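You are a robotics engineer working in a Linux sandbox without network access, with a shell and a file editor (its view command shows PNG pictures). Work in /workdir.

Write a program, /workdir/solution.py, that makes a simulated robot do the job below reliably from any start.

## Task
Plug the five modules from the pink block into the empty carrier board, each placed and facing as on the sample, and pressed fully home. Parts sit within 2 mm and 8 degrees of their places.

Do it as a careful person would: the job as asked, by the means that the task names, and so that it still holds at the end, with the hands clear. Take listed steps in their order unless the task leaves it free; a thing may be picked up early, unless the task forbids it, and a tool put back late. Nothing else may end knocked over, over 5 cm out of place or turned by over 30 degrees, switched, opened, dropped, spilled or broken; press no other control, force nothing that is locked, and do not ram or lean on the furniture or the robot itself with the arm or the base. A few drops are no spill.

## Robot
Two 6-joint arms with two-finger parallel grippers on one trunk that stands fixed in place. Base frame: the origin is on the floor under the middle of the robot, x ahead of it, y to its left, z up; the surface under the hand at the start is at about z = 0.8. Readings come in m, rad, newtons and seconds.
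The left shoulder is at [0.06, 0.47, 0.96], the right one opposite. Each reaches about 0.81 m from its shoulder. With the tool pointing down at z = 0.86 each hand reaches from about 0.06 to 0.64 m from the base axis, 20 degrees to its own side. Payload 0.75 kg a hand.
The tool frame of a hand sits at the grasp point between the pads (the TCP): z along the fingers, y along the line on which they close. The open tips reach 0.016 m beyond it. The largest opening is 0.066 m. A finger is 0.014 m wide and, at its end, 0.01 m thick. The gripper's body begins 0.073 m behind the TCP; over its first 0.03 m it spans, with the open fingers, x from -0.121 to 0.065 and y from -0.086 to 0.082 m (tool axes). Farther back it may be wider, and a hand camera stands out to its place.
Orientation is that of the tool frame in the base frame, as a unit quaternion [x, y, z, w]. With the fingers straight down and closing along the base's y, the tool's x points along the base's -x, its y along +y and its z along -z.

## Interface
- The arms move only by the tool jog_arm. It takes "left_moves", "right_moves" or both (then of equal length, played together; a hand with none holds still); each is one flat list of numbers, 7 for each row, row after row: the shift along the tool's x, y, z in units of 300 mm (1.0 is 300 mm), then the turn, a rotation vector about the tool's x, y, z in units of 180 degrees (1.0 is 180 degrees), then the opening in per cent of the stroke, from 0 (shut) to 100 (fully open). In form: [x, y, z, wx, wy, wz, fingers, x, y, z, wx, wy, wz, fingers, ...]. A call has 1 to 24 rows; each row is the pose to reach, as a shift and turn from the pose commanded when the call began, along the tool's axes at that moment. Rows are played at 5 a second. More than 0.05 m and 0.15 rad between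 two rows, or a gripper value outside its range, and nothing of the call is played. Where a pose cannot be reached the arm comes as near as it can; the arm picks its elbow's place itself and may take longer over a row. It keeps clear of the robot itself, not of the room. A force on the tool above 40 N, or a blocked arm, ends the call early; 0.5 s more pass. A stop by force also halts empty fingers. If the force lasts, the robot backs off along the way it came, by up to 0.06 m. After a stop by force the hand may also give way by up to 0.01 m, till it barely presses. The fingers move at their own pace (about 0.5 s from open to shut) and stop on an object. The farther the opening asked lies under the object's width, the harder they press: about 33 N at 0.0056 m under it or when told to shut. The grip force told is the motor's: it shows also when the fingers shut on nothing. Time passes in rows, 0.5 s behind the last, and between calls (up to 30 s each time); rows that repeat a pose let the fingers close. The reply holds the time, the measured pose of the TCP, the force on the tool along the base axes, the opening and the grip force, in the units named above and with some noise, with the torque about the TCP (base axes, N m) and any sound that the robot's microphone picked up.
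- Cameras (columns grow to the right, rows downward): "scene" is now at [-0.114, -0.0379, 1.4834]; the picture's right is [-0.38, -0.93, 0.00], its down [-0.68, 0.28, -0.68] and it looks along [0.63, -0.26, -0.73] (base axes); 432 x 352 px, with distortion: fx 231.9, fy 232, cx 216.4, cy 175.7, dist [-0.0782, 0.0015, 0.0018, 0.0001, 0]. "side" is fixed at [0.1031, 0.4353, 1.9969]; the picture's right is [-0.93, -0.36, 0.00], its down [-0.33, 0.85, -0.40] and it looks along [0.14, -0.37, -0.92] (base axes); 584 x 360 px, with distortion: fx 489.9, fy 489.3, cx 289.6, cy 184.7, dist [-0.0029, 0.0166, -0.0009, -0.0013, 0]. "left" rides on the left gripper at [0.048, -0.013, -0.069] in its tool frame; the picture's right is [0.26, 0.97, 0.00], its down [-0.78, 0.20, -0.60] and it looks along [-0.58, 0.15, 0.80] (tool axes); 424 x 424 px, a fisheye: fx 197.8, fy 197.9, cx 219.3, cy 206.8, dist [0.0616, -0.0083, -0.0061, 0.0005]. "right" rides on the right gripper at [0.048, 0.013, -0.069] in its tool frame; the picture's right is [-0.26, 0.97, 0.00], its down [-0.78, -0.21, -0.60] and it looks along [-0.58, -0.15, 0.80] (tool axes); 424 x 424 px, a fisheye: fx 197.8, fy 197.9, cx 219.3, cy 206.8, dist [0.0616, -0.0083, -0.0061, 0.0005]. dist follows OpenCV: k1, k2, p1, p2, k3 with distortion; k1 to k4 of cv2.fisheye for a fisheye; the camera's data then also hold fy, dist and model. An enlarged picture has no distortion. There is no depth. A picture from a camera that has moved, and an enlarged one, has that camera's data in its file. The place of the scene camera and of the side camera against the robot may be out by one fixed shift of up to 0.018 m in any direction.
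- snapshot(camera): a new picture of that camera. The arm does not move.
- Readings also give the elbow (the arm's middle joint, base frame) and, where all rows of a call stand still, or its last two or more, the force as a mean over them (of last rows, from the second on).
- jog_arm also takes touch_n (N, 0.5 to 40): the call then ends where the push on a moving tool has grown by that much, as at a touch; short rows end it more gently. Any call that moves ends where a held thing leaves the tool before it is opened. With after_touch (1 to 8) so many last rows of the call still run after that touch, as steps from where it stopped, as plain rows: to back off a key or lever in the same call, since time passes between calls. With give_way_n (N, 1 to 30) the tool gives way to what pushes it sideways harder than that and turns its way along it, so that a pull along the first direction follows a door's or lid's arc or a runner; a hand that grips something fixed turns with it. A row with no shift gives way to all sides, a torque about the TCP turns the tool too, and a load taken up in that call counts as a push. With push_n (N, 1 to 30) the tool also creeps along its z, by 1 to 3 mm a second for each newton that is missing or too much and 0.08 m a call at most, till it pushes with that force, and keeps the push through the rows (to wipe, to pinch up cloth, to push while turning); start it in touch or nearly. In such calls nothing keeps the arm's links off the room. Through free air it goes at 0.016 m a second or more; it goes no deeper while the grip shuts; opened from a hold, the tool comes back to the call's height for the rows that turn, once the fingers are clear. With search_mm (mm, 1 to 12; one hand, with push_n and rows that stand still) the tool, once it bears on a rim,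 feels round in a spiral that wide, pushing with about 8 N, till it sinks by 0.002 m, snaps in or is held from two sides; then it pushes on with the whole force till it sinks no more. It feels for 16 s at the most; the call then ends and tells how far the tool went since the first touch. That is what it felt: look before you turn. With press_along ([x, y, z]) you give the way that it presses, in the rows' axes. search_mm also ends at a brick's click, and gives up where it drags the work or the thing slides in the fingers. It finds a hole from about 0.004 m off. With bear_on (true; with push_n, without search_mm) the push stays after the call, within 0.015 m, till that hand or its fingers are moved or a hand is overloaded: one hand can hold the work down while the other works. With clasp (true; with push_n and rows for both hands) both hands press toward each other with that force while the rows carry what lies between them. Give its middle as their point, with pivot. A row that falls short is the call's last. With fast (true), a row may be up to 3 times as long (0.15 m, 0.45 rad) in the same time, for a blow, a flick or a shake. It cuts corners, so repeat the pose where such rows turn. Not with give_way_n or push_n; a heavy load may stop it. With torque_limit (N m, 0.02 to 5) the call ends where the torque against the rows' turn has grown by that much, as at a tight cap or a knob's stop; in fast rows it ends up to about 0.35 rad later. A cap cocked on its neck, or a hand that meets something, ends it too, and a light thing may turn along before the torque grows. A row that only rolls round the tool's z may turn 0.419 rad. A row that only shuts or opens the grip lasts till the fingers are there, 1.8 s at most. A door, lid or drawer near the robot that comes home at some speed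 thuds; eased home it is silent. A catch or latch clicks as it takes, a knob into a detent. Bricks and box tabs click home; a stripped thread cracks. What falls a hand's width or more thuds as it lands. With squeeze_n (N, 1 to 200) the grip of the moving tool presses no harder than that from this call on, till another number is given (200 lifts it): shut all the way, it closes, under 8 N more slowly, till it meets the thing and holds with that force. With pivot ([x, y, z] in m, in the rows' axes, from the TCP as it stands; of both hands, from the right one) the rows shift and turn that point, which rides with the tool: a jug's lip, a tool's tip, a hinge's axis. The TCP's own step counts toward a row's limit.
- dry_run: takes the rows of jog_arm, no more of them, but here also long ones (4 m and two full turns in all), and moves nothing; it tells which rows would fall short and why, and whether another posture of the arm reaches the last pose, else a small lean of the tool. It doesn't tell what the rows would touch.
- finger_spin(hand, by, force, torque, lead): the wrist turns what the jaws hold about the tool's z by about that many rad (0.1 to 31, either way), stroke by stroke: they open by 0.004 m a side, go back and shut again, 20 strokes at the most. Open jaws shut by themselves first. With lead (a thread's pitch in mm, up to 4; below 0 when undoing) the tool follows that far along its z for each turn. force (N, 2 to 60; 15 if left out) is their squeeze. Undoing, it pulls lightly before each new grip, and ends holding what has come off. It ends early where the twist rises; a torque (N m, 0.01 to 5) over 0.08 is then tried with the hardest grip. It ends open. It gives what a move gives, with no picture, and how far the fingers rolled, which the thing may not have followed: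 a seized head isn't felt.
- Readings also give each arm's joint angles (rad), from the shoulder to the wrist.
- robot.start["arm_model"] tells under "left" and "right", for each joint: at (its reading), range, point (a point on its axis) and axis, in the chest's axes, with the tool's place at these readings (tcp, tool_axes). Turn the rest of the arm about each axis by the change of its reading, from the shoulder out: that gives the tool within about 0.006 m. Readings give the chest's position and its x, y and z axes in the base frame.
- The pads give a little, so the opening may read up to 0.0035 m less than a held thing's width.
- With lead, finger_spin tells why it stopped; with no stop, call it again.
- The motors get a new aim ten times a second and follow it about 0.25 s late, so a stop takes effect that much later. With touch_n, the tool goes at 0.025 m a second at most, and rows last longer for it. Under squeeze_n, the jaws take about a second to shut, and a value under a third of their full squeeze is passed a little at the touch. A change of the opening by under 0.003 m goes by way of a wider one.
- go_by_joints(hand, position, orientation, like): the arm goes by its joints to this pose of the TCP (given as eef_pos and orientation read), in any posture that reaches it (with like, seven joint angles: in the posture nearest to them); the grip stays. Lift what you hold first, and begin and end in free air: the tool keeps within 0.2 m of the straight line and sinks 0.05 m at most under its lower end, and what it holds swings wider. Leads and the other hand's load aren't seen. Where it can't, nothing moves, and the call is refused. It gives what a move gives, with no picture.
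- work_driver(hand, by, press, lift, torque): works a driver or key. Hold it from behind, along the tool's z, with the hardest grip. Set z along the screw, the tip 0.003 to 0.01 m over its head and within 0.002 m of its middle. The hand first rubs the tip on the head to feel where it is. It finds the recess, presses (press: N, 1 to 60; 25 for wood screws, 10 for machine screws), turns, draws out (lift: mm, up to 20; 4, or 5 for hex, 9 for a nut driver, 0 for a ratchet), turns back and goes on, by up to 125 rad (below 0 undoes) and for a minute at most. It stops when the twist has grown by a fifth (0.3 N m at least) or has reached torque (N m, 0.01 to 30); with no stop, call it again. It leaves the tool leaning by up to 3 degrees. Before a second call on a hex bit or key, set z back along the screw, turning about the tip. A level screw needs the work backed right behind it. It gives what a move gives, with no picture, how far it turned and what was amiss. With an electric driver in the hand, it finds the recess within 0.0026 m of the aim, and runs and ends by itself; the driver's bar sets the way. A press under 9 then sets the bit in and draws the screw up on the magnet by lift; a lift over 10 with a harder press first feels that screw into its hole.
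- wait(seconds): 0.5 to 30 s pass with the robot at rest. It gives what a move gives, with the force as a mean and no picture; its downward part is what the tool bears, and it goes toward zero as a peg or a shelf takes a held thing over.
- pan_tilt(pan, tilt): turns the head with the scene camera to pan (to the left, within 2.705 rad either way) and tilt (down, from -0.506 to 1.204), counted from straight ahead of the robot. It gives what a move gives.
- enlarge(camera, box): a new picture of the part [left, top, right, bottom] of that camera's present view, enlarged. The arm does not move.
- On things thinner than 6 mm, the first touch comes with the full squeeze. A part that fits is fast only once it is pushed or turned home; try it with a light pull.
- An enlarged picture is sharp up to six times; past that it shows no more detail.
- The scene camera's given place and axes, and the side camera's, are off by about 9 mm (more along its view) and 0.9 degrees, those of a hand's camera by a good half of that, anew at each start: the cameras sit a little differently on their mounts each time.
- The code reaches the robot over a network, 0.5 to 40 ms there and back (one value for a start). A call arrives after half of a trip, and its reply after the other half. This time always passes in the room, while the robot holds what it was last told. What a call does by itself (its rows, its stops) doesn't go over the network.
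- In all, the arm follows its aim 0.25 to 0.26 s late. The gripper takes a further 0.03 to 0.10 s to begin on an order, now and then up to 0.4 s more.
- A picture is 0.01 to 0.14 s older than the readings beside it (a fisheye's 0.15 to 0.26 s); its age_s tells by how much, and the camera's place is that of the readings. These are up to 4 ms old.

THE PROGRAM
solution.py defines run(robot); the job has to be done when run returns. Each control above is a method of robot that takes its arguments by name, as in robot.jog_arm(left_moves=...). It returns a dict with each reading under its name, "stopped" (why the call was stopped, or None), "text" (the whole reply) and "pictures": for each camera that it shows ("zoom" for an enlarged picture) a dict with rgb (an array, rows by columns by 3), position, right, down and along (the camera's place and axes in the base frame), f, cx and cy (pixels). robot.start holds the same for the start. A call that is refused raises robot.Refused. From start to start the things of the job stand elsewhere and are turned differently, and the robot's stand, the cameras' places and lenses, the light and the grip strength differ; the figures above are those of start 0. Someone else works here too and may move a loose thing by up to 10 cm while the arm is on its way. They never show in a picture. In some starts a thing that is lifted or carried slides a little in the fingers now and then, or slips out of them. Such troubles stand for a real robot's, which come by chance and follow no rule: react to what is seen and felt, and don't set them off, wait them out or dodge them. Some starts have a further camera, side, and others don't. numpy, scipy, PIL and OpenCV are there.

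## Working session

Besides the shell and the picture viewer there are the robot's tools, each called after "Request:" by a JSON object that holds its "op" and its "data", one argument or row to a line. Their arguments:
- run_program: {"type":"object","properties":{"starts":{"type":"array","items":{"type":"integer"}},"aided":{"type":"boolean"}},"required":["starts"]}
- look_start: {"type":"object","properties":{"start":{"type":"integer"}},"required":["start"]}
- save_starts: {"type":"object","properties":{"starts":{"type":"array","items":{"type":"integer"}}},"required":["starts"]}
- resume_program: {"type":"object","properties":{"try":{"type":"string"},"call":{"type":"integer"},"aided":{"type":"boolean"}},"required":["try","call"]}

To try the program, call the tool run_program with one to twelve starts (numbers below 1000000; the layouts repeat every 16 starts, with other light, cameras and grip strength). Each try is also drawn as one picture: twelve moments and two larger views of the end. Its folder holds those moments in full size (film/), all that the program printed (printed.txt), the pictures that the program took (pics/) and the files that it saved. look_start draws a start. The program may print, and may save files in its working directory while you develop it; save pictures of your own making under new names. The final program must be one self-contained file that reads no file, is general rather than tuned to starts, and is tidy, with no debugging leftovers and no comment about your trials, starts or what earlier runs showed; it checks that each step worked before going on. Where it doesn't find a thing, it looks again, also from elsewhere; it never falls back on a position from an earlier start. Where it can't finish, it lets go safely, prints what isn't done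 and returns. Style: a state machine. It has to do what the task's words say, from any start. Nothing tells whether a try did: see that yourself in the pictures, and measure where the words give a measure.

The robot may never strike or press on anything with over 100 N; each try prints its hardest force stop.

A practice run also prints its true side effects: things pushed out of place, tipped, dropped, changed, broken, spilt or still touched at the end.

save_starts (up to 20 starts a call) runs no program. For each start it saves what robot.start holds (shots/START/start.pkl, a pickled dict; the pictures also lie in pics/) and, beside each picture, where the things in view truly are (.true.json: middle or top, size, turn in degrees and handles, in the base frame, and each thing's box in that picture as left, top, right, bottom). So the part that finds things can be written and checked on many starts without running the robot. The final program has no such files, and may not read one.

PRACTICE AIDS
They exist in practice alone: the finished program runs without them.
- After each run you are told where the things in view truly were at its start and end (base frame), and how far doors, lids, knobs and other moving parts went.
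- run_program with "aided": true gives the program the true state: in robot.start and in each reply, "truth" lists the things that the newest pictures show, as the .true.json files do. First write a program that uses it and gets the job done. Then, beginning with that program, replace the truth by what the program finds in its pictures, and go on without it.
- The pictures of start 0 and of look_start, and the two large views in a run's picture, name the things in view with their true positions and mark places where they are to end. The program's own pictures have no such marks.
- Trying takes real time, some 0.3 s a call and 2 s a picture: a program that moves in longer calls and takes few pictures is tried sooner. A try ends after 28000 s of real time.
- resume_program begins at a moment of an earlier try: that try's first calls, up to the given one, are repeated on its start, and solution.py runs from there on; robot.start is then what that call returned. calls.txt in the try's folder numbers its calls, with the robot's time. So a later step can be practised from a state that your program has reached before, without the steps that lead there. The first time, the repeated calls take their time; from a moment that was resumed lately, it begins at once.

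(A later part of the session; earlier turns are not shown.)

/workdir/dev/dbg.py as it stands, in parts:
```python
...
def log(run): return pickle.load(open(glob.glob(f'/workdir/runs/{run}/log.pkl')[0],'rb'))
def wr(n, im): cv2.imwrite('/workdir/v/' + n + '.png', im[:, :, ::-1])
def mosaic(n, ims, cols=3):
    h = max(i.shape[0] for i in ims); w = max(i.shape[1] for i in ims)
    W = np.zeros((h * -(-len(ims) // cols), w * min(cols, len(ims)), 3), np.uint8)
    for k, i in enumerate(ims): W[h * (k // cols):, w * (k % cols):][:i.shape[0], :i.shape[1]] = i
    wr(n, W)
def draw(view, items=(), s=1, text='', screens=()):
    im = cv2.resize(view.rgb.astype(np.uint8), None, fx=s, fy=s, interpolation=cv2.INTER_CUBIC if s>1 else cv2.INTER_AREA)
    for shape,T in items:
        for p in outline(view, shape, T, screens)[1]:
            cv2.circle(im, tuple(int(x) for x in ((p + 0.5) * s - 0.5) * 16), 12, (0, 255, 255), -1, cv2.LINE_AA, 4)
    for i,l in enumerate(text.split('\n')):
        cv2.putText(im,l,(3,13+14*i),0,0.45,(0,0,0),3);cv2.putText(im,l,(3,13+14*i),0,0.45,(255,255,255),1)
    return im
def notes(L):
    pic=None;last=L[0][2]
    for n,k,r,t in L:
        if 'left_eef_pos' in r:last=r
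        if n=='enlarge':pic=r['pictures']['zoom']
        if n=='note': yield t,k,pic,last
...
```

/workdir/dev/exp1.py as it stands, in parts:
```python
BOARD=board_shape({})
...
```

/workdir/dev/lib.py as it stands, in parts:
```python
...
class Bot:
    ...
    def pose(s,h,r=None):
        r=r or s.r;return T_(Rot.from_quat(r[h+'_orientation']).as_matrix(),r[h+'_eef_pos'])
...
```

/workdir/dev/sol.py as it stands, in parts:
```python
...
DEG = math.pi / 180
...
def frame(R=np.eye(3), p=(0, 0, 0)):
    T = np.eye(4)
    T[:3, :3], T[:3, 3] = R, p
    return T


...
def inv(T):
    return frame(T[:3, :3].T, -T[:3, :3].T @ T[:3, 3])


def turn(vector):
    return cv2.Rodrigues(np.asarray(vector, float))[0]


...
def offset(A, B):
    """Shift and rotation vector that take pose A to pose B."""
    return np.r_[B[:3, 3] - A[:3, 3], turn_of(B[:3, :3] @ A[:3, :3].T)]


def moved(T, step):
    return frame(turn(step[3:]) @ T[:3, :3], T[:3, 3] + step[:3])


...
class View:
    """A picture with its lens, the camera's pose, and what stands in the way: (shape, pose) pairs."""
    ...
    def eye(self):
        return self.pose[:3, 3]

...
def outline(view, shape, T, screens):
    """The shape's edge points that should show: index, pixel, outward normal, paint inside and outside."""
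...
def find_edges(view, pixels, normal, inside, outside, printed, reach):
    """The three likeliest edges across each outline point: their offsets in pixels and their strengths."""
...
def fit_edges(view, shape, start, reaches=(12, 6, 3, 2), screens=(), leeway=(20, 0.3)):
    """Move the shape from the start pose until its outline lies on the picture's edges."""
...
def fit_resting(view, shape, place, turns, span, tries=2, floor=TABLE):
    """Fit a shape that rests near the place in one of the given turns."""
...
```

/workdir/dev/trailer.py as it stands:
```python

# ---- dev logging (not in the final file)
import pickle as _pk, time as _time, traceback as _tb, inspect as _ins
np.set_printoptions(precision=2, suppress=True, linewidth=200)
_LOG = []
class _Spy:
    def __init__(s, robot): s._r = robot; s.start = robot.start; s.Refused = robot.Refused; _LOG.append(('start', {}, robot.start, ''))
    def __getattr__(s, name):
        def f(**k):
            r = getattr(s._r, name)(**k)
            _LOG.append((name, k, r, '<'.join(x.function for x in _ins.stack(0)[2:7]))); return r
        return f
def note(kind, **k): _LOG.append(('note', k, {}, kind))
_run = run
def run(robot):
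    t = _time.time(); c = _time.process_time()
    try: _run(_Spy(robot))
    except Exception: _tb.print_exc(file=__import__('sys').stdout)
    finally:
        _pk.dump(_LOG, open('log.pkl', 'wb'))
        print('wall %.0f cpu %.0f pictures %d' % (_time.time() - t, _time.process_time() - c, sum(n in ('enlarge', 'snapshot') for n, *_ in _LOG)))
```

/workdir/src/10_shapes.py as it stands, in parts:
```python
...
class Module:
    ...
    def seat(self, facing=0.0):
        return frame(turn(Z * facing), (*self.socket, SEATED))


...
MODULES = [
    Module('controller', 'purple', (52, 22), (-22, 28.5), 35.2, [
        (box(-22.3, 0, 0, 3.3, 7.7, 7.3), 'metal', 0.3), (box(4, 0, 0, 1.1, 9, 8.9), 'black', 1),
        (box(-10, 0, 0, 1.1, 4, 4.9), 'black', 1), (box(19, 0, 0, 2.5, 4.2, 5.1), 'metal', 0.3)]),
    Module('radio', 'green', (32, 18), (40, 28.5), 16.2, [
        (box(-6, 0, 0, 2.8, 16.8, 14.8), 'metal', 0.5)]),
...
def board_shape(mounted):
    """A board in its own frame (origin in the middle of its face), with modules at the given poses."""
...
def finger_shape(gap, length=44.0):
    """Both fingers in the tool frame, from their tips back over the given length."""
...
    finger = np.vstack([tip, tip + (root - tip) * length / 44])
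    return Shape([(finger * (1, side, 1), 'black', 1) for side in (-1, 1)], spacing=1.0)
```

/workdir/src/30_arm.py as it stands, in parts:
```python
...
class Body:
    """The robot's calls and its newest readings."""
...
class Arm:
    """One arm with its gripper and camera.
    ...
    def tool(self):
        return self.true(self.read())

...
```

```bash
cd /workdir/dev; head -70 ../runs/008_start0/printed.txt; python3 - <<'E'
from dbg import *
L=log('008_start0')
mosaic('t',[draw(View(p),text=t) for t,k,p,r in notes(L)],5)
for n,k,r,t in L:
    if 'heard' in r.get('text',''): print({k:v for k,v in r.items() if k not in('truth','text')})
E
```

```text
mount [-6.89 -4.9   0.85 -0.2  -0.57  0.21]
board 0.95 0.92 0.25 [-4.08 -4.42  3.17 -3.75  1.01  0.19]
board 0.93 0.85 0.24 [-0.13  0.89 -1.16 -0.27 -0.01 -0.07]
board 0.94 0.88 0.22 [-0.54  0.08  0.37 -0.06  0.06  0.06]
margin 0.6449564258112771
False
   6 [ 0.87 -1.01  8.35 -0.39 -0.3   0.18] [4.3, -3.8, 2.2]
   2 [ 1.72 -1.76  7.78 -0.72 -0.61  0.16] [4.3, -4.2, 4.1]
   -2 [ 2.15 -2.39  6.52 -0.97 -0.67  0.14] [1.2, -1.9, 4.9]
   -6 [ 2.18 -2.44  2.41 -1.07 -0.73  0.11] [2.7, -2.3, 5.1]
   -10 [ 1.98 -2.55  2.01 -1.07 -0.73  0.1 ] [0.5, 0.4, 11.7]
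   -14 [ 2.11 -2.65  1.94 -0.99 -0.82  0.1 ] [-6.8, 9.1, 14.7]
TOUCH 90 0 0 0.99 0.12 [-0.04  0.57  0.04 -0.   -0.25  0.06] lowest visual point 1.409763277907814 gap 0.1 tilt [-0.02  0.02 -1.  ]
margin 0.05688634707322082
True
   6 [ 0.89 -1.26  9.3  -0.31  0.03  0.09] [-6.1, 10.3, 1.7]
   2 [ 1.31 -1.75  8.99 -0.47 -0.27 -0.02] [-1.2, 3.0, 4.8]
   -2 [ 1.42 -1.74  8.88 -0.55 -0.35 -0.05] [4.5, -9.5, 9.3]
   -6 [ 1.52 -1.85  8.8  -0.47 -0.43 -0.07] [5.2, -10.7, 15.6]
   -10 [ 1.52 -1.87  8.72 -0.4  -0.51 -0.1 ] [4.4, -11.4, 20.0]
   -14 [ 1.53 -1.86  8.61 -0.48 -0.59 -0.13] [-3.9, 1.4, 22.7]
TOUCH 90 35 0 0.97 0.19 [-1.28  0.47 -0.63 -0.28 -0.79 -0.14] lowest visual point 4.605755425098664 gap 0.1 tilt [ 0.56  0.02 -0.83]
margin 0.21317080357952534
False
   6 [-0.17 -1.22 11.53 -0.33 -0.2  -0.1 ] [-2.8, 1.4, 2.8]
   2 [-0.17 -2.07  8.83 -0.62 -0.15 -0.31] [-5.0, 3.6, 5.1]
   -2 [ 0.25 -2.42  5.25 -0.67 -0.14 -0.33] [-3.0, 2.6, 4.9]
   -6 [ 1.07 -2.91  3.14 -0.91 -0.31 -0.38] [-2.4, 3.2, 7.7]
   -10 [ 1.7  -3.57  2.88 -1.28 -0.48 -0.43] [-3.1, 4.7, 11.7]
   -14 [ 1.74 -3.98  2.83 -1.58 -0.58 -0.49] [-4.2, 9.1, 19.4]
TOUCH 90 -35 0 0.95 0.10 [ 0.99  2.08 -0.05  0.25  0.24  0.06] lowest visual point -0.08441227755452019 gap 0.1 tilt [-0.59  0.01 -0.81]
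margin 0.26075480515520444
True
   6 [ 0.54 -1.9   9.98 -0.77 -0.13  0.04] [4.5, -4.2, 2.1]
   2 [ 1.62 -1.67  9.57 -0.79 -0.51 -0.12] [2.1, -2.5, 5.3]
   -2 [ 1.52 -1.9   7.51 -0.94 -0.61 -0.13] [1.1, -0.4, 5.2]
   -6 [ 2.02 -2.52  5.14 -1.09 -0.72 -0.24] [1.4, 0.2, 9.6]
   -10 [ 2.22 -2.62  4.85 -1.36 -0.7  -0.26] [-2.9, 5.1, 17.8]
   -14 [ 2.38 -2.67  4.75 -1.49 -0.7  -0.26] [-5.0, 11.5, 24.2]
TOUCH 0 0 25 0.99 0.09 [1.31 1.31 0.74 0.5  0.09 0.08] lowest visual point 4.651547936137831 gap 0.1 tilt [-0.01 -0.44 -0.9 ]
Fit(pose=array([[ -0.67,   0.74,  -0.01, 290.69],
       [ -0.74,  -0.67,  -0.01, -23.09],
       [ -0.01,  -0.  ,   1.  , 812.53],
       [  0.  ,   0.  ,   0.  ,   1.  ]]), edges=0.9541984732824428, doubt=0.4092951689617067, colours=0.9314808249473572)
0 0 0.3615347191413417 0.6490989349667261
0 15 0.19269564320910626 0.4207815323583547
0 25 0.050461829016734905 0.22381878056093496
3.141592653589793 0 0.38220579410434896 0.4467751526396091
3.141592653589793 15 0.5029026761922432 0.37513351768301206
3.141592653589793 25 0.5169302161016031 0.22954036303256442
False
0.9382716049382716 0.1635158901182457 [ 0.9  -0.4   1.67 -0.43  0.31 -0.14]
   8 [ 0.23 -0.7   7.55 -0.2  -0.24 -0.01]
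   3 [ 0.6  -0.7   4.37 -0.09 -0.19 -0.03]
   0 [ 0.83 -0.89  2.91 -0.28 -0.01 -0.05]
   0 [ 0.89 -1.03  2.68 -0.21 -0.49 -0.2 ]
gap 28.5 32.9 angles: [0.25, -0.265, 0.0, 1.89, 0.009, 1.52, -0.246]
right_elbow: [0.0384, -0.4756, 1.2651]
left joints allow a turn about the tool's z of: [1.745, -4.189]
chest position: [-0.0001, 0.0001, 0.96]
chest axes: [[1.0, 0.0, 0.0002], [0.0, 1.0, 0.0], [-0.0002, 0.0, 1.0]]
head pan, tilt: [-0.387, 0.824]
0.7938144329896907 0.2377592185705554 [ 2.58 -2.63 -0.57 -0.15  0.65 -0.87]
in hand [ 0.27  1.13  3.29  1.17 -0.82  0.7 ]
in hand 0.7989690721649485 [ 0.34  1.07  3.1   1.67 -0.54  0.79] gap 28.5
   [-0.28  0.97  1.19  0.01 -0.06  0.02]
   [ 0.94 -0.55 -1.27 -0.24  0.03  0.25]
   [ 0.61  0.88 -1.26  0.25  0.18  0.19]
   [ 0.51 -0.35 -1.4   0.01 -0.06  0.01]
   [-0.69 -0.34 -1.21  0.01  0.11 -0.31]
{'stopped': None, 't': 147.1, 'left_eef_pos': [0.3505, 0.0792, 0.8403], 'left_orientation': [0.7, 0.714, -0.02, 0.025], 'left_force': [0.5, -0.1, 10.2], 'left_mean force': [0.26, 0.53, 10.74], 'left_ft_torque': [0.32, 0.3, 0.03], 'left_finger_gap': 0.0285, 'left_grasp_force': 32.4, 'left_joint angles': [0.918, 0.567, 0.0, 1.494, 0.037, 1.026, -0.651], 'left_elbow': [0.1865, 0.3017, 1.1818], 'right_eef_pos': [0.3285, -0.4001, 1.0493], 'right_orientation': [-0.245, 0.97, 0.004, -0.001], 'right_force': [-0.6, 0.0, 0.3], 'right_mean force': [0.2, 0.14, 0.16], 'right_ft_torque': [0.0, 0.02, 0.01], 'right_finger_gap': 0.0661, 'right_grasp_force': 0.1, 'right_joint angles': [0.25, -0.267, 0.0, 1.89, 0.009, 1.52, -0.246], 'right_elbow': [0.0384, -0.4756, 1.2651], "left joints allow a turn about the tool's z of": [2.269, -3.665], 'chest position': [-0.0001, 0.0001, 0.96], 'chest axes': [[1.0, 0.0, 0.0001], [0.0, 1.0, 0.0], [-0.0001, 0.0, 1.0]], 'head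 pan, tilt': [-0.387, 0.824], 'heard': 'snap', 'pictures': {}}
```

View /workdir/v/t.png

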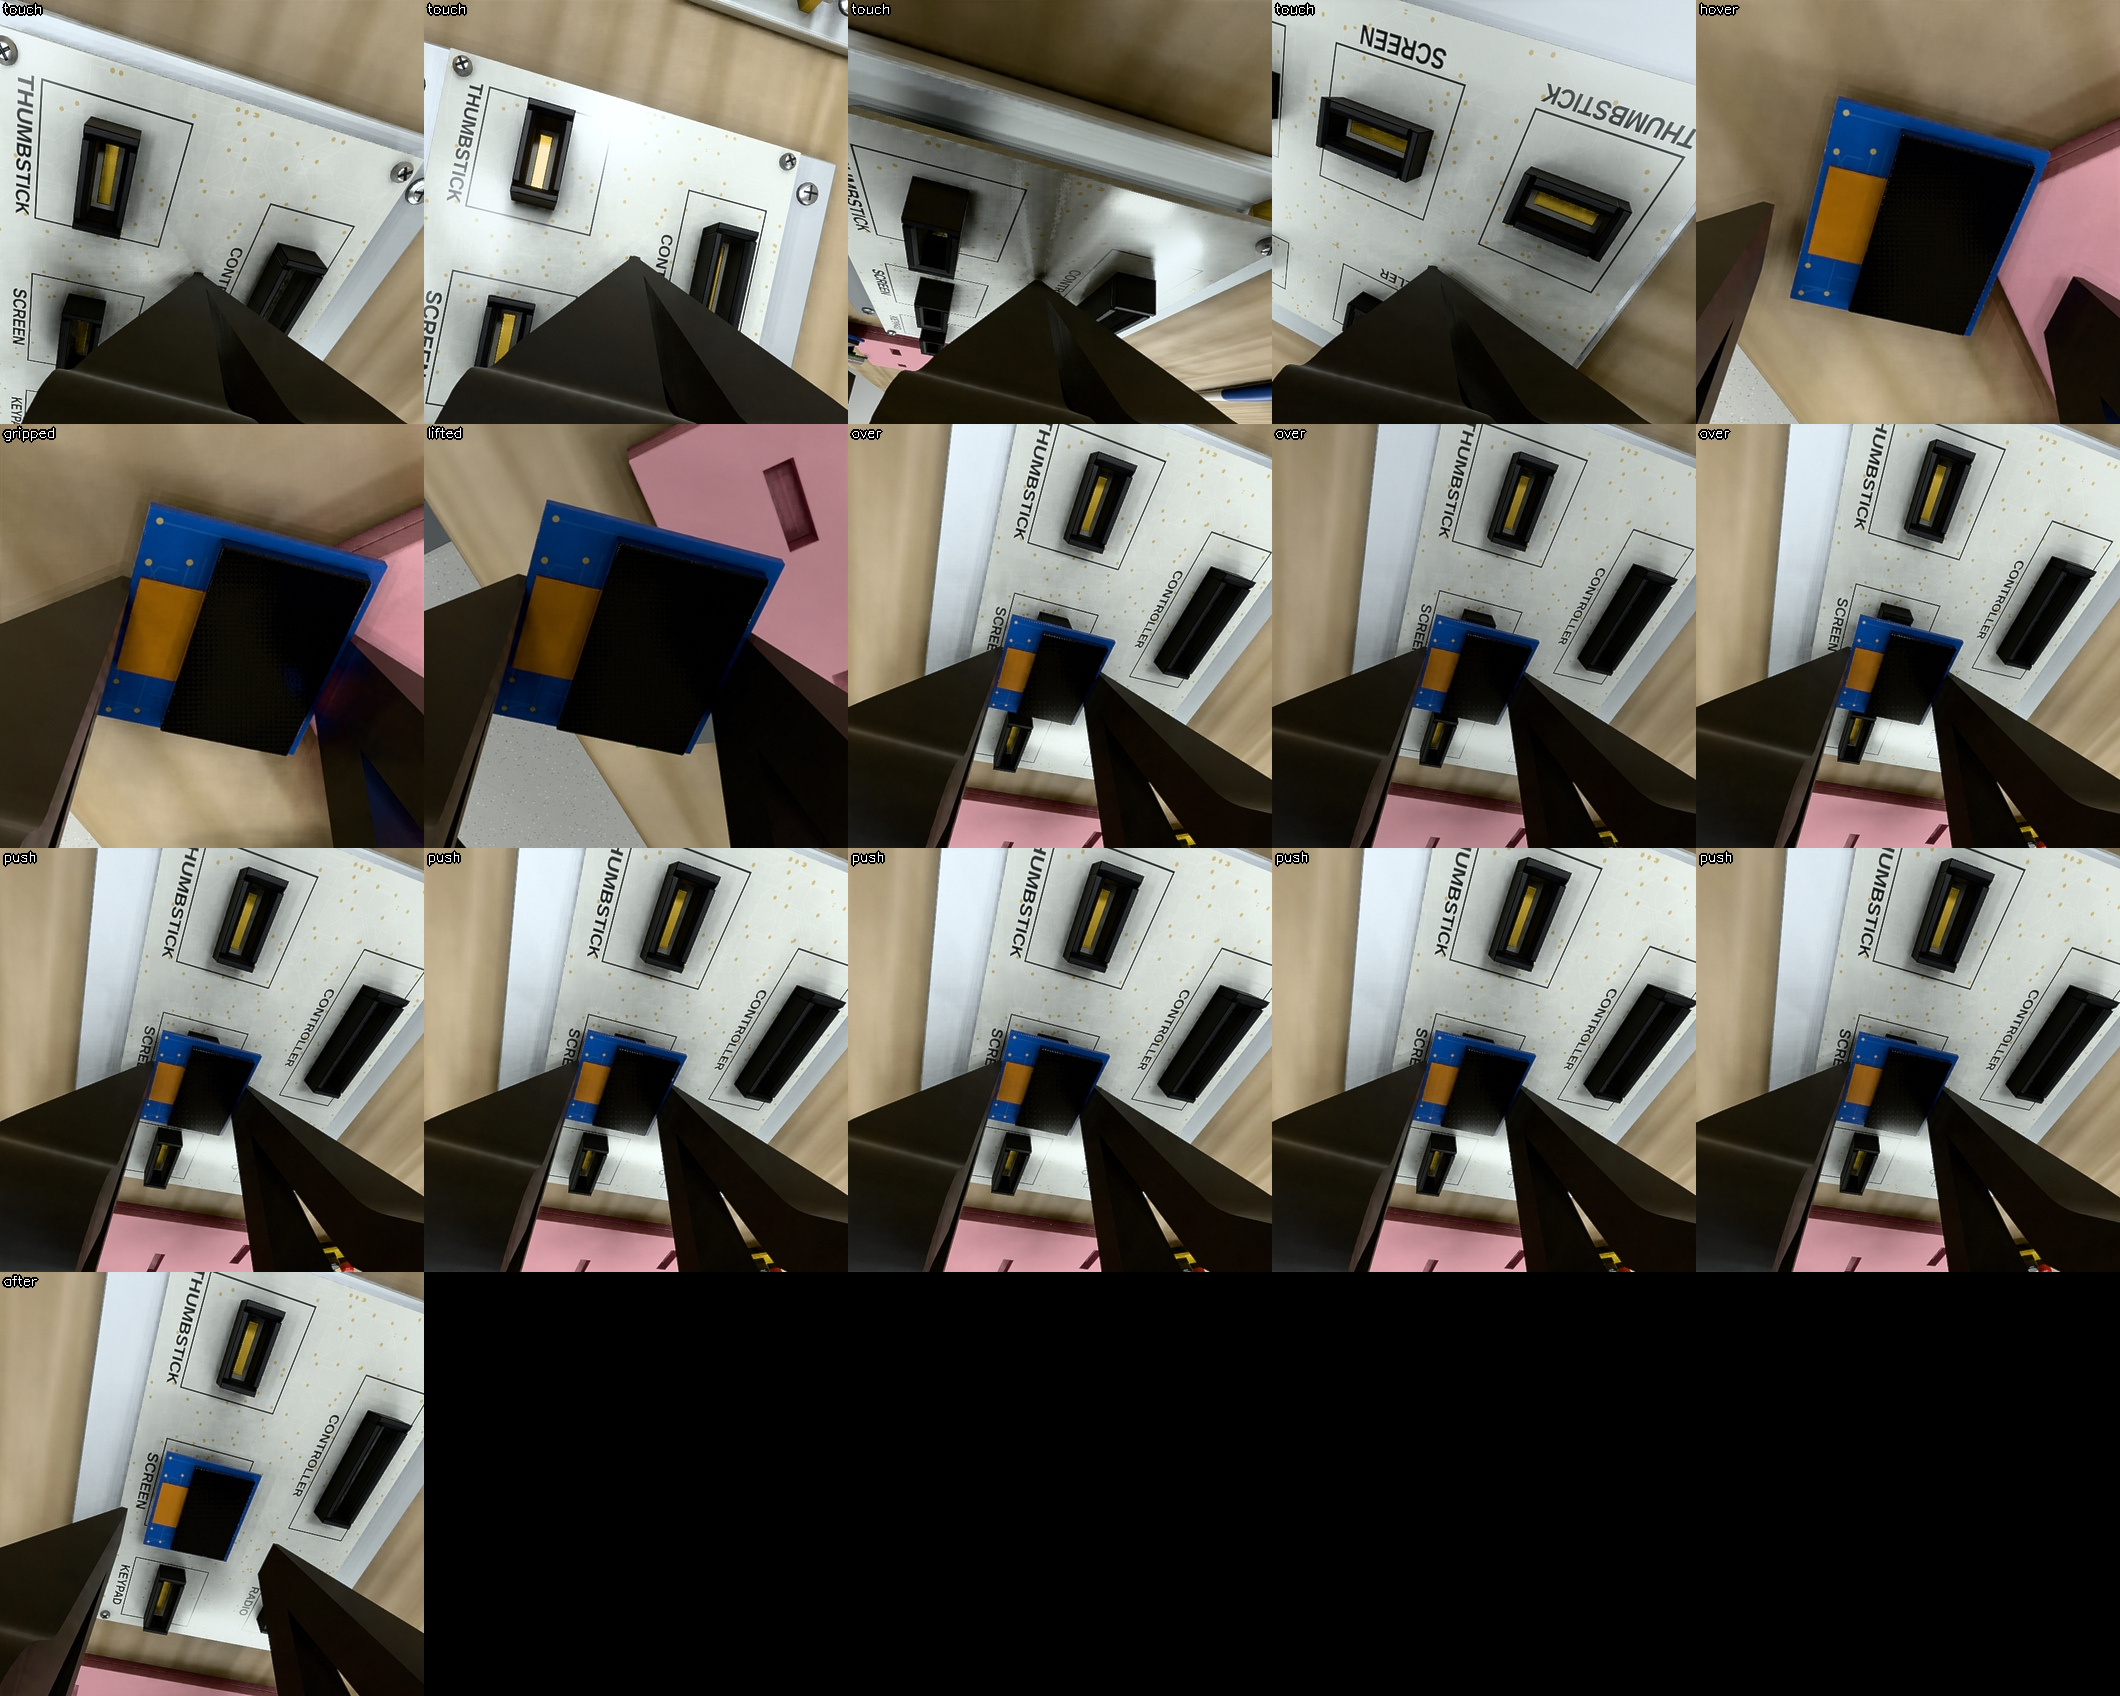

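```bash
cd /workdir/dev; cat > t1.py <<'E'
from dbg import *
L=log('008_start0');BOARD=board_shape({});m=MODULES[2]
class R:start=L[0][2]
body=Body(R);a=Arm(body,'left');a.mount=a.given_mount@moved(np.eye(4),np.array([-6.89,-4.9,0.85,-0.2*DEG,-0.57*DEG,0.21*DEG]))
W=frame(turn(-Z*np.pi/2),(372,80,812));ims=[]
for t,k,p,r in notes(L):
    if t!='after':continue
    v=View(p);v.tool=v.pose@inv(a.given_mount);v.pose=v.tool@a.mount;v.screens=[(finger_shape(1000*r['left_finger_gap'],75),v.tool)]
    S=board_shape({m:m.seat()})
    b=fit_resting(v,S,W[:3,3],[W[:3,:3]],25,floor=800.6);b=fit_edges(v,BOARD,b.pose,(12,6,3,2),screens=[(m.shape,b.pose@m.seat())]);print(b.edges)
    T=b.pose@m.seat();f=fit_edges(v,m.shape,T,(6,3,2));print(offset(m.seat(),inv(b.pose)@f.pose))
    idx,px,n,i,o=outline(v,m.shape,T,());pl,st=find_edges(v,px,n,i,o,idx<0,4)
    key=[(m.shape.owner[j],tuple((m.shape.face1+m.shape.face2)[j].round())) for j in idx]
    for kk in sorted(set(key)): s=np.array([x==kk for x in key]);print(kk[0],np.array(kk[1]),s.sum(),np.median(pl[s,0]).round(2),np.median(st[s,0]).round(2))
    im=draw(v,[(m.shape,T),(BOARD,b.pose)],s=5);wr('t',im[800:1600,600:1500])
E
python3 t1.py
```

```text
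0.9901989901989902
[ 0.74  0.19 -0.76 -0.01 -0.    0.01]
1 [-1. -0. -1.] 29 -2.33 1.0
1 [-1.  1. -0.] 1 -1.61 1.0
1 [ 0. -1. -1.] 31 -0.16 1.0
1 [0. 1. 1.] 31 -0.37 1.0
1 [ 1. -1.  0.] 1 -0.12 1.0
1 [ 1. -0.  1.] 29 0.61 0.89
2 [-1. -0. -1.] 18 -3.13 1.0
2 [-1.  1. -0.] 2 -1.72 1.0
2 [ 0. -1. -1.] 28 -0.4 1.0
2 [0. 1. 1.] 28 -0.48 1.0
2 [ 1. -1.  0.] 2 -0.09 1.0
2 [ 1. -0.  1.] 18 0.8 1.0
3 [-1. -0. -1.] 8 -1.91 1.0
3 [-1.  1. -0.] 1 -2.06 1.0
3 [ 0. -1. -1.] 13 -0.08 1.0
3 [0. 1. 1.] 13 0.59 1.0
3 [ 1. -1.  0.] 1 -0.4 1.0
3 [ 1. -0.  1.] 8 1.96 1.0
```

View /workdir/v/t.png

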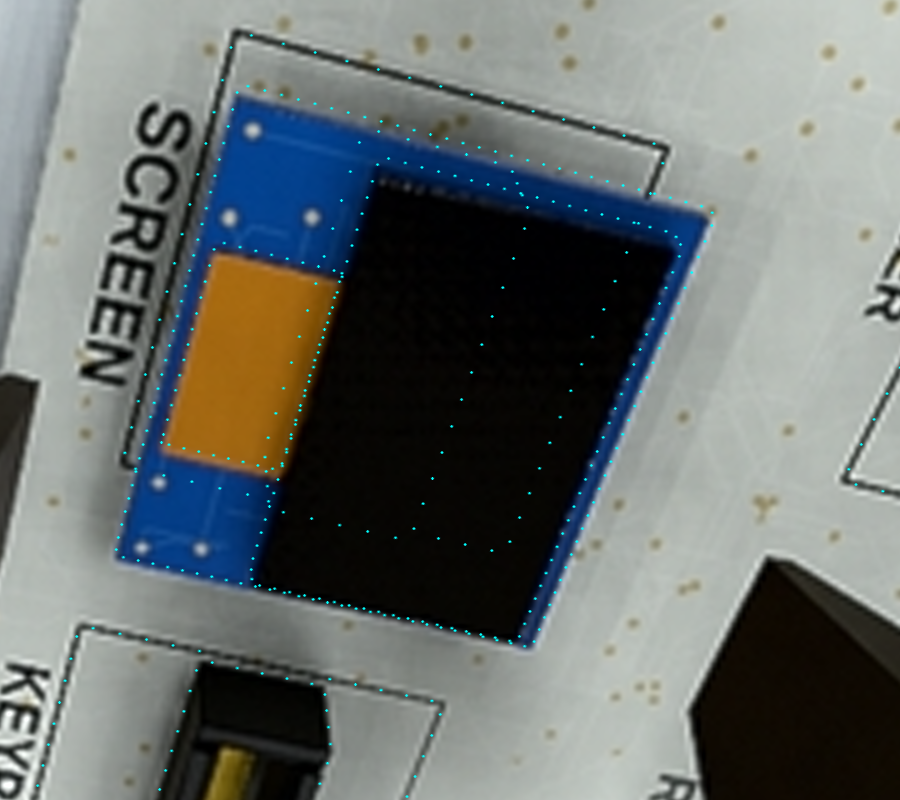

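```bash
cd /workdir && ls -la . src dev && cat build.py && cat src/00_head.py src/10_shapes.py
```

```text
.:
total 84
drwxr-xr-x  9 agent agent  4096 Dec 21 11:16 .
drwxr-xr-x 22 root  root   4096 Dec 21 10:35 ..
-rw-r--r--  1 agent agent   415 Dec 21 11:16 build.py
drwxr-xr-x  3 agent agent  4096 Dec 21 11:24 dev
drwxr-xr-x  2 agent agent  4096 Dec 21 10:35 pics
drwxr-xr-x 10 agent agent  4096 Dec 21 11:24 runs
drwxr-xr-x 18 agent agent  4096 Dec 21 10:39 shots
-rw-r--r--  1 agent agent 39853 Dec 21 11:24 solution.py
drwxr-xr-x  2 agent agent  4096 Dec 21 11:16 src
drwxr-xr-x  3 agent agent  4096 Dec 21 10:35 start0
-rw-r--r--  1 agent agent   556 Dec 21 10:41 tile.py
drwxr-xr-x  2 agent agent  4096 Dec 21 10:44 v

dev:
total 152
drwxr-xr-x 3 agent agent  4096 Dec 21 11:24 .
drwxr-xr-x 9 agent agent  4096 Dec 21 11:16 ..
drwxr-xr-x 2 agent agent  4096 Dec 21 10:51 __pycache__
-rw-r--r-- 1 agent agent 10880 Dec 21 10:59 all.pkl
-rw-r--r-- 1 agent agent  4363 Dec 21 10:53 ba.py
-rw-r--r-- 1 agent agent  2563 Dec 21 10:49 board.pkl
-rw-r--r-- 1 agent agent  1876 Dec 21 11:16 collect.py
-rw-r--r-- 1 agent agent  1368 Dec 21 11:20 dbg.py
-rw-r--r-- 1 agent agent  5208 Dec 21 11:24 exp1.py
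-rw-r--r-- 1 agent agent  4545 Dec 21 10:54 fit_all.py
-rw-r--r-- 1 agent agent  1519 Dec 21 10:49 fit_board.py
-rw-r--r-- 1 agent agent  1696 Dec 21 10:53 fit_fing.py
-rw-r--r-- 1 agent agent  5388 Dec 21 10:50 lib.py
-rw-r--r-- 1 agent agent  1245 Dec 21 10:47 rect.py
-rw-r--r-- 1 agent agent  2230 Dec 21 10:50 rect2.py
-rw-r--r-- 1 agent agent  2586 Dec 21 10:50 sample.pkl
-rw-r--r-- 1 agent agent 33672 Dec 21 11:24 sol.py
-rw-r--r-- 1 agent agent  1134 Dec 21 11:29 t1.py
-rw-r--r-- 1 agent agent  2193 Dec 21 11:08 t2.py
-rw-r--r-- 1 agent agent   973 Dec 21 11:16 trailer.py
-rw-r--r-- 1 agent agent  3520 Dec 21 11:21 tv.py
-rw-r--r-- 1 agent agent 11019 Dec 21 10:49 vis.py

src:
total 48
drwxr-xr-x 2 agent agent  4096 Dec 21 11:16 .
drwxr-xr-x 9 agent agent  4096 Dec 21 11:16 ..
-rw-r--r-- 1 agent agent  1943 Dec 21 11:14 00_head.py
-rw-r--r-- 1 agent agent  6658 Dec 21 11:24 10_shapes.py
-rw-r--r-- 1 agent agent 14133 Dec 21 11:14 20_vision.py
-rw-r--r-- 1 agent agent 10938 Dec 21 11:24 30_arm.py
import sys,glob
mode=sys.argv[1]
parts=sorted(glob.glob('/workdir/src/[0-9]*.py'))
text=''.join(open(p).read() for p in parts)
open('/workdir/dev/sol.py','w').write(text)
if mode!='final':
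    if mode!='dev': text+=open(f'/workdir/dev/{mode}.py').read()
    else: text+=open('/workdir/dev/hooks.py').read()
    text+=open('/workdir/dev/trailer.py').read()
open('/workdir/solution.py','w').write(text.rstrip()+'\n')
"""Plug five modules into the carrier board, each placed and facing as on the sample.

Lengths are in mm, angles in rad, poses are 4 x 4 matrices.  The world frame is the robot's
base frame as the scene camera sees it; each arm is calibrated against the carrier board.
"""
import itertools
import math
from dataclasses import dataclass

import cv2
import numpy as np
from scipy.optimize import least_squares
from scipy.spatial import ConvexHull
from scipy.spatial.transform import Rotation

DEG = math.pi / 180
X, Y, Z = np.eye(3)
TABLE = 800.0


# ---------------------------------------------------------------- poses

def frame(R=np.eye(3), p=(0, 0, 0)):
    T = np.eye(4)
    T[:3, :3], T[:3, 3] = R, p
    return T


def shift(p):
    return frame(p=p)


def inv(T):
    return frame(T[:3, :3].T, -T[:3, :3].T @ T[:3, 3])


def turn(vector):
    return cv2.Rodrigues(np.asarray(vector, float))[0]


def turn_of(R):
    return Rotation.from_matrix(R).as_rotvec()


def apply(T, points):
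    return np.asarray(points, float) @ T[:3, :3].T + T[:3, 3]


def norm(v):
    return np.linalg.norm(v, axis=-1)


def unit(v):
    return v / (norm(v)[..., None] + 1e-12)


def angle(a, b):
    return math.atan2(norm(np.cross(a, b)), np.dot(a, b))


def swing(a, b):
    """The smallest rotation that takes direction a to direction b."""
    return turn(unit(np.cross(a, b)) * angle(a, b))


def heading(R):
    """The turn about the vertical that is left of R when its tilt is taken out."""
    level = swing(R[:3, 2], Z) @ R[:3, :3]
    return math.atan2(level[1, 0], level[0, 0])


def offset(A, B):
    """Shift and rotation vector that take pose A to pose B."""
    return np.r_[B[:3, 3] - A[:3, 3], turn_of(B[:3, :3] @ A[:3, :3].T)]


def moved(T, step):
    return frame(turn(step[3:]) @ T[:3, :3], T[:3, 3] + step[:3])


def grid(xs, ys, z):
    x, y = np.meshgrid(xs, ys)
    return np.stack([x, y, np.full(x.shape, z)], -1).astype(float)


# ---------------------------------------------------------------- what the things look like

PAINT = dict(black=(20, 20, 20), white=(215, 215, 210), metal=(160, 160, 155), plate=(200, 205, 215),
             red=(175, 25, 30), yellow=(210, 175, 20), blue=(20, 75, 170), green=(20, 125, 60),
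             purple=(100, 30, 95), orange=(215, 130, 40), teal=(35, 135, 125), pink=(230, 150, 160),
             wood=(175, 150, 110))


def box(x, y, bottom, top, length, width):
    return np.array([(x + i * length / 2, y + j * width / 2, z)
                     for i in (-1, 1) for j in (-1, 1) for z in (bottom, top)])


def drum(x, y, bottom, top, radius, top_radius=None, sides=16):
    a = np.arange(sides) * 2 * math.pi / sides
    return np.vstack([np.c_[x + r * np.cos(a), y + r * np.sin(a), np.full(sides, z)]
                      for z, r in ((bottom, radius), (top, top_radius or radius))])


class Shape:
    """Convex parts (corners, paint, trust in their edges) and printed lines, with points along the edges."""

    def __init__(self, parts, lines=(), spacing=1.5):
        self.parts = parts
        self.corners = np.vstack([part[0] for part in parts])
        self.middle = (self.corners.min(0) + self.corners.max(0)) / 2
        self.radius = norm(self.corners - self.middle).max()
        self.paint = np.array([PAINT[part[1]] for part in parts], float)
        planes, edges = [], [(a, b, -1, 1, Z, -Z) for a, b in lines]
        for k, (corners, _, trust) in enumerate(parts):
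            hull = ConvexHull(corners)
            planes.append(np.unique(hull.equations.round(6), axis=0))
            for face, (triangle, neighbours) in enumerate(zip(hull.simplices, hull.neighbors)):
                for opposite, other in enumerate(neighbours):
                    n1, n2 = hull.equations[face, :3], hull.equations[other, :3]
                    if trust and other > face and n1 @ n2 < 0.9999:
                        edges.append((*corners[np.delete(triangle, opposite)], k, trust, n1, n2))
        self.first_plane = np.cumsum([0] + [len(p) for p in planes[:-1]])
        self.planes = np.vstack(planes)
        rows = [(a + (b - a) * (i + 0.5) / n, unit(b - a), *rest) for a, b, *rest in edges
                for n in [max(1, int(norm(b - a) / spacing))] for i in range(n)]
        self.points, self.along, self.owner, self.trust, self.face1, self.face2 = map(np.array, zip(*rows))

    def cast(self, eye, points):
        """For rays from the eye: how far before each point they meet a part, and which part (-1: none)."""
        slope = self.planes[:, :3] @ unit(points - eye).T
        slope[np.abs(slope) < 1e-9] = 1e-9
        way = -(self.planes[:, :3] @ eye + self.planes[:, 3])[:, None] / slope
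        enter = np.maximum.reduceat(np.where(slope < 0, way, -np.inf), self.first_plane)
        leave = np.minimum.reduceat(np.where(slope > 0, way, np.inf), self.first_plane)
        enter = np.where((enter < leave - 0.05) & (leave > 0), enter, np.inf)
        first = enter.min(0)
        return norm(points - eye) - first, np.where(np.isfinite(first), enter.argmin(0), -1)

    def height(self, R):
        """How high the middle lies when the shape rests on a level surface, turned by R."""
        return -((self.corners - self.middle) @ R[2, :3]).min()


BOARD_TOP = 12.0        # the carrier's face over the table
SOCKET_TOP = 9.0        # a socket's rim over the carrier's face
SEATED = 13.2           # a seated module's face over the carrier's face
PCB = 1.6               # thickness of a module's board
PLUG_END = 12.0         # a plug's end under the module's face


class Module:
    """A module in its own frame: the origin is the middle of its face, the plug lies along x."""

    def __init__(self, name, colour, size, socket, socket_length, fittings):
        self.name, self.colour, self.size = name, colour, np.array(size)
        self.socket, self.socket_length = socket, socket_length
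        self.board = (box(0, 0, -PCB, 0, *(self.size - 0.1)), colour, 1)
        plug = (box(0, 0, -PLUG_END, -PCB, socket_length - 4.4, 5.8), 'black', 0.3)
        self.shape = Shape([plug, self.board] + fittings, spacing=1.0)

    def seat(self, facing=0.0):
        return frame(turn(Z * facing), (*self.socket, SEATED))


def key(x, y, colour):
    return [(box(x, y, 0, 3.4, 6.3, 6.3), 'black', 1), (drum(x, y, 3.9, 7.0, 3.9), colour, 1)]


MODULES = [
    Module('controller', 'purple', (52, 22), (-22, 28.5), 35.2, [
        (box(-22.3, 0, 0, 3.3, 7.7, 7.3), 'metal', 0.3), (box(4, 0, 0, 1.1, 9, 8.9), 'black', 1),
        (box(-10, 0, 0, 1.1, 4, 4.9), 'black', 1), (box(19, 0, 0, 2.5, 4.2, 5.1), 'metal', 0.3)]),
    Module('radio', 'green', (32, 18), (40, 28.5), 16.2, [
        (box(-6, 0, 0, 2.8, 16.8, 14.8), 'metal', 0.5)]),
    Module('screen', 'blue', (32, 30), (0, -19.5), 24.2, [
        (box(0, 3.5, 0, 2.5, 28.8, 18.8), 'black', 1), (box(0, -10, 0, 0.2, 13.9, 8), 'orange', 1)]),
    Module('keypad', 'yellow', (30, 30), (45, -19.5), 28.2,
           key(0, 9, 'white') + key(9, 0, 'blue') + key(0, -9, 'black') + key(-9, 0, 'red')),
    Module('thumbstick', 'red', (28, 30), (-45, -19.5), 20.2, [
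        (box(0, 1, 0, 9.7, 15.7, 15.7), 'metal', 0.1), (box(0, -10.1, 0, 7.5, 9.8, 4.3), 'teal', 1),
        (drum(0, 1, 10, 15, 9, 5.3), 'black', 0.3), (drum(0, 1, 15, 23, 2.5, sides=8), 'black', 0),
        (drum(0, 1, 23, 25.5, 9), 'black', 0.5)]),
]


def board_shape(mounted):
    """A board in its own frame (origin in the middle of its face), with modules at the given poses."""
    parts = [(box(0, 0.6, -11.4, -7.8, 137.15, 122.6), 'plate', 0.3), (box(0, 0.5, -PCB, 0, 128, 87), 'white', 0)]
    lines = []
    for module in MODULES:
        parts.append((box(*module.socket, 0, SOCKET_TOP, module.socket_length, 10.2), 'black', 1))
        corners = box(*module.socket, 0.02, 0.02, *(module.size - 0.17))[[0, 2, 6, 4]]
        lines += zip(corners, np.roll(corners, 1, 0))
    for module, pose in mounted.items():
        parts += [(apply(pose, corners), paint, trust) for corners, paint, trust in module.shape.parts[1:]]
    return Shape(parts, lines, spacing=2.0)


TIP = 16.0              # the fingertips beyond the tool's origin


def finger_shape(gap, length=44.0):
    """Both fingers in the tool frame, from their tips back over the given length."""
    tip = np.array([(x, gap / 2 + y, TIP) for x in (-1.3, 8.7) for y in (-0.25, 1.55)])
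    root = np.array([(x, gap / 2 + y, TIP - 44) for x in (-17.1, 17.6) for y in (4.25, 20.7)])
    finger = np.vstack([tip, tip + (root - tip) * length / 44])
    return Shape([(finger * (1, side, 1), 'black', 1) for side in (-1, 1)], spacing=1.0)
```

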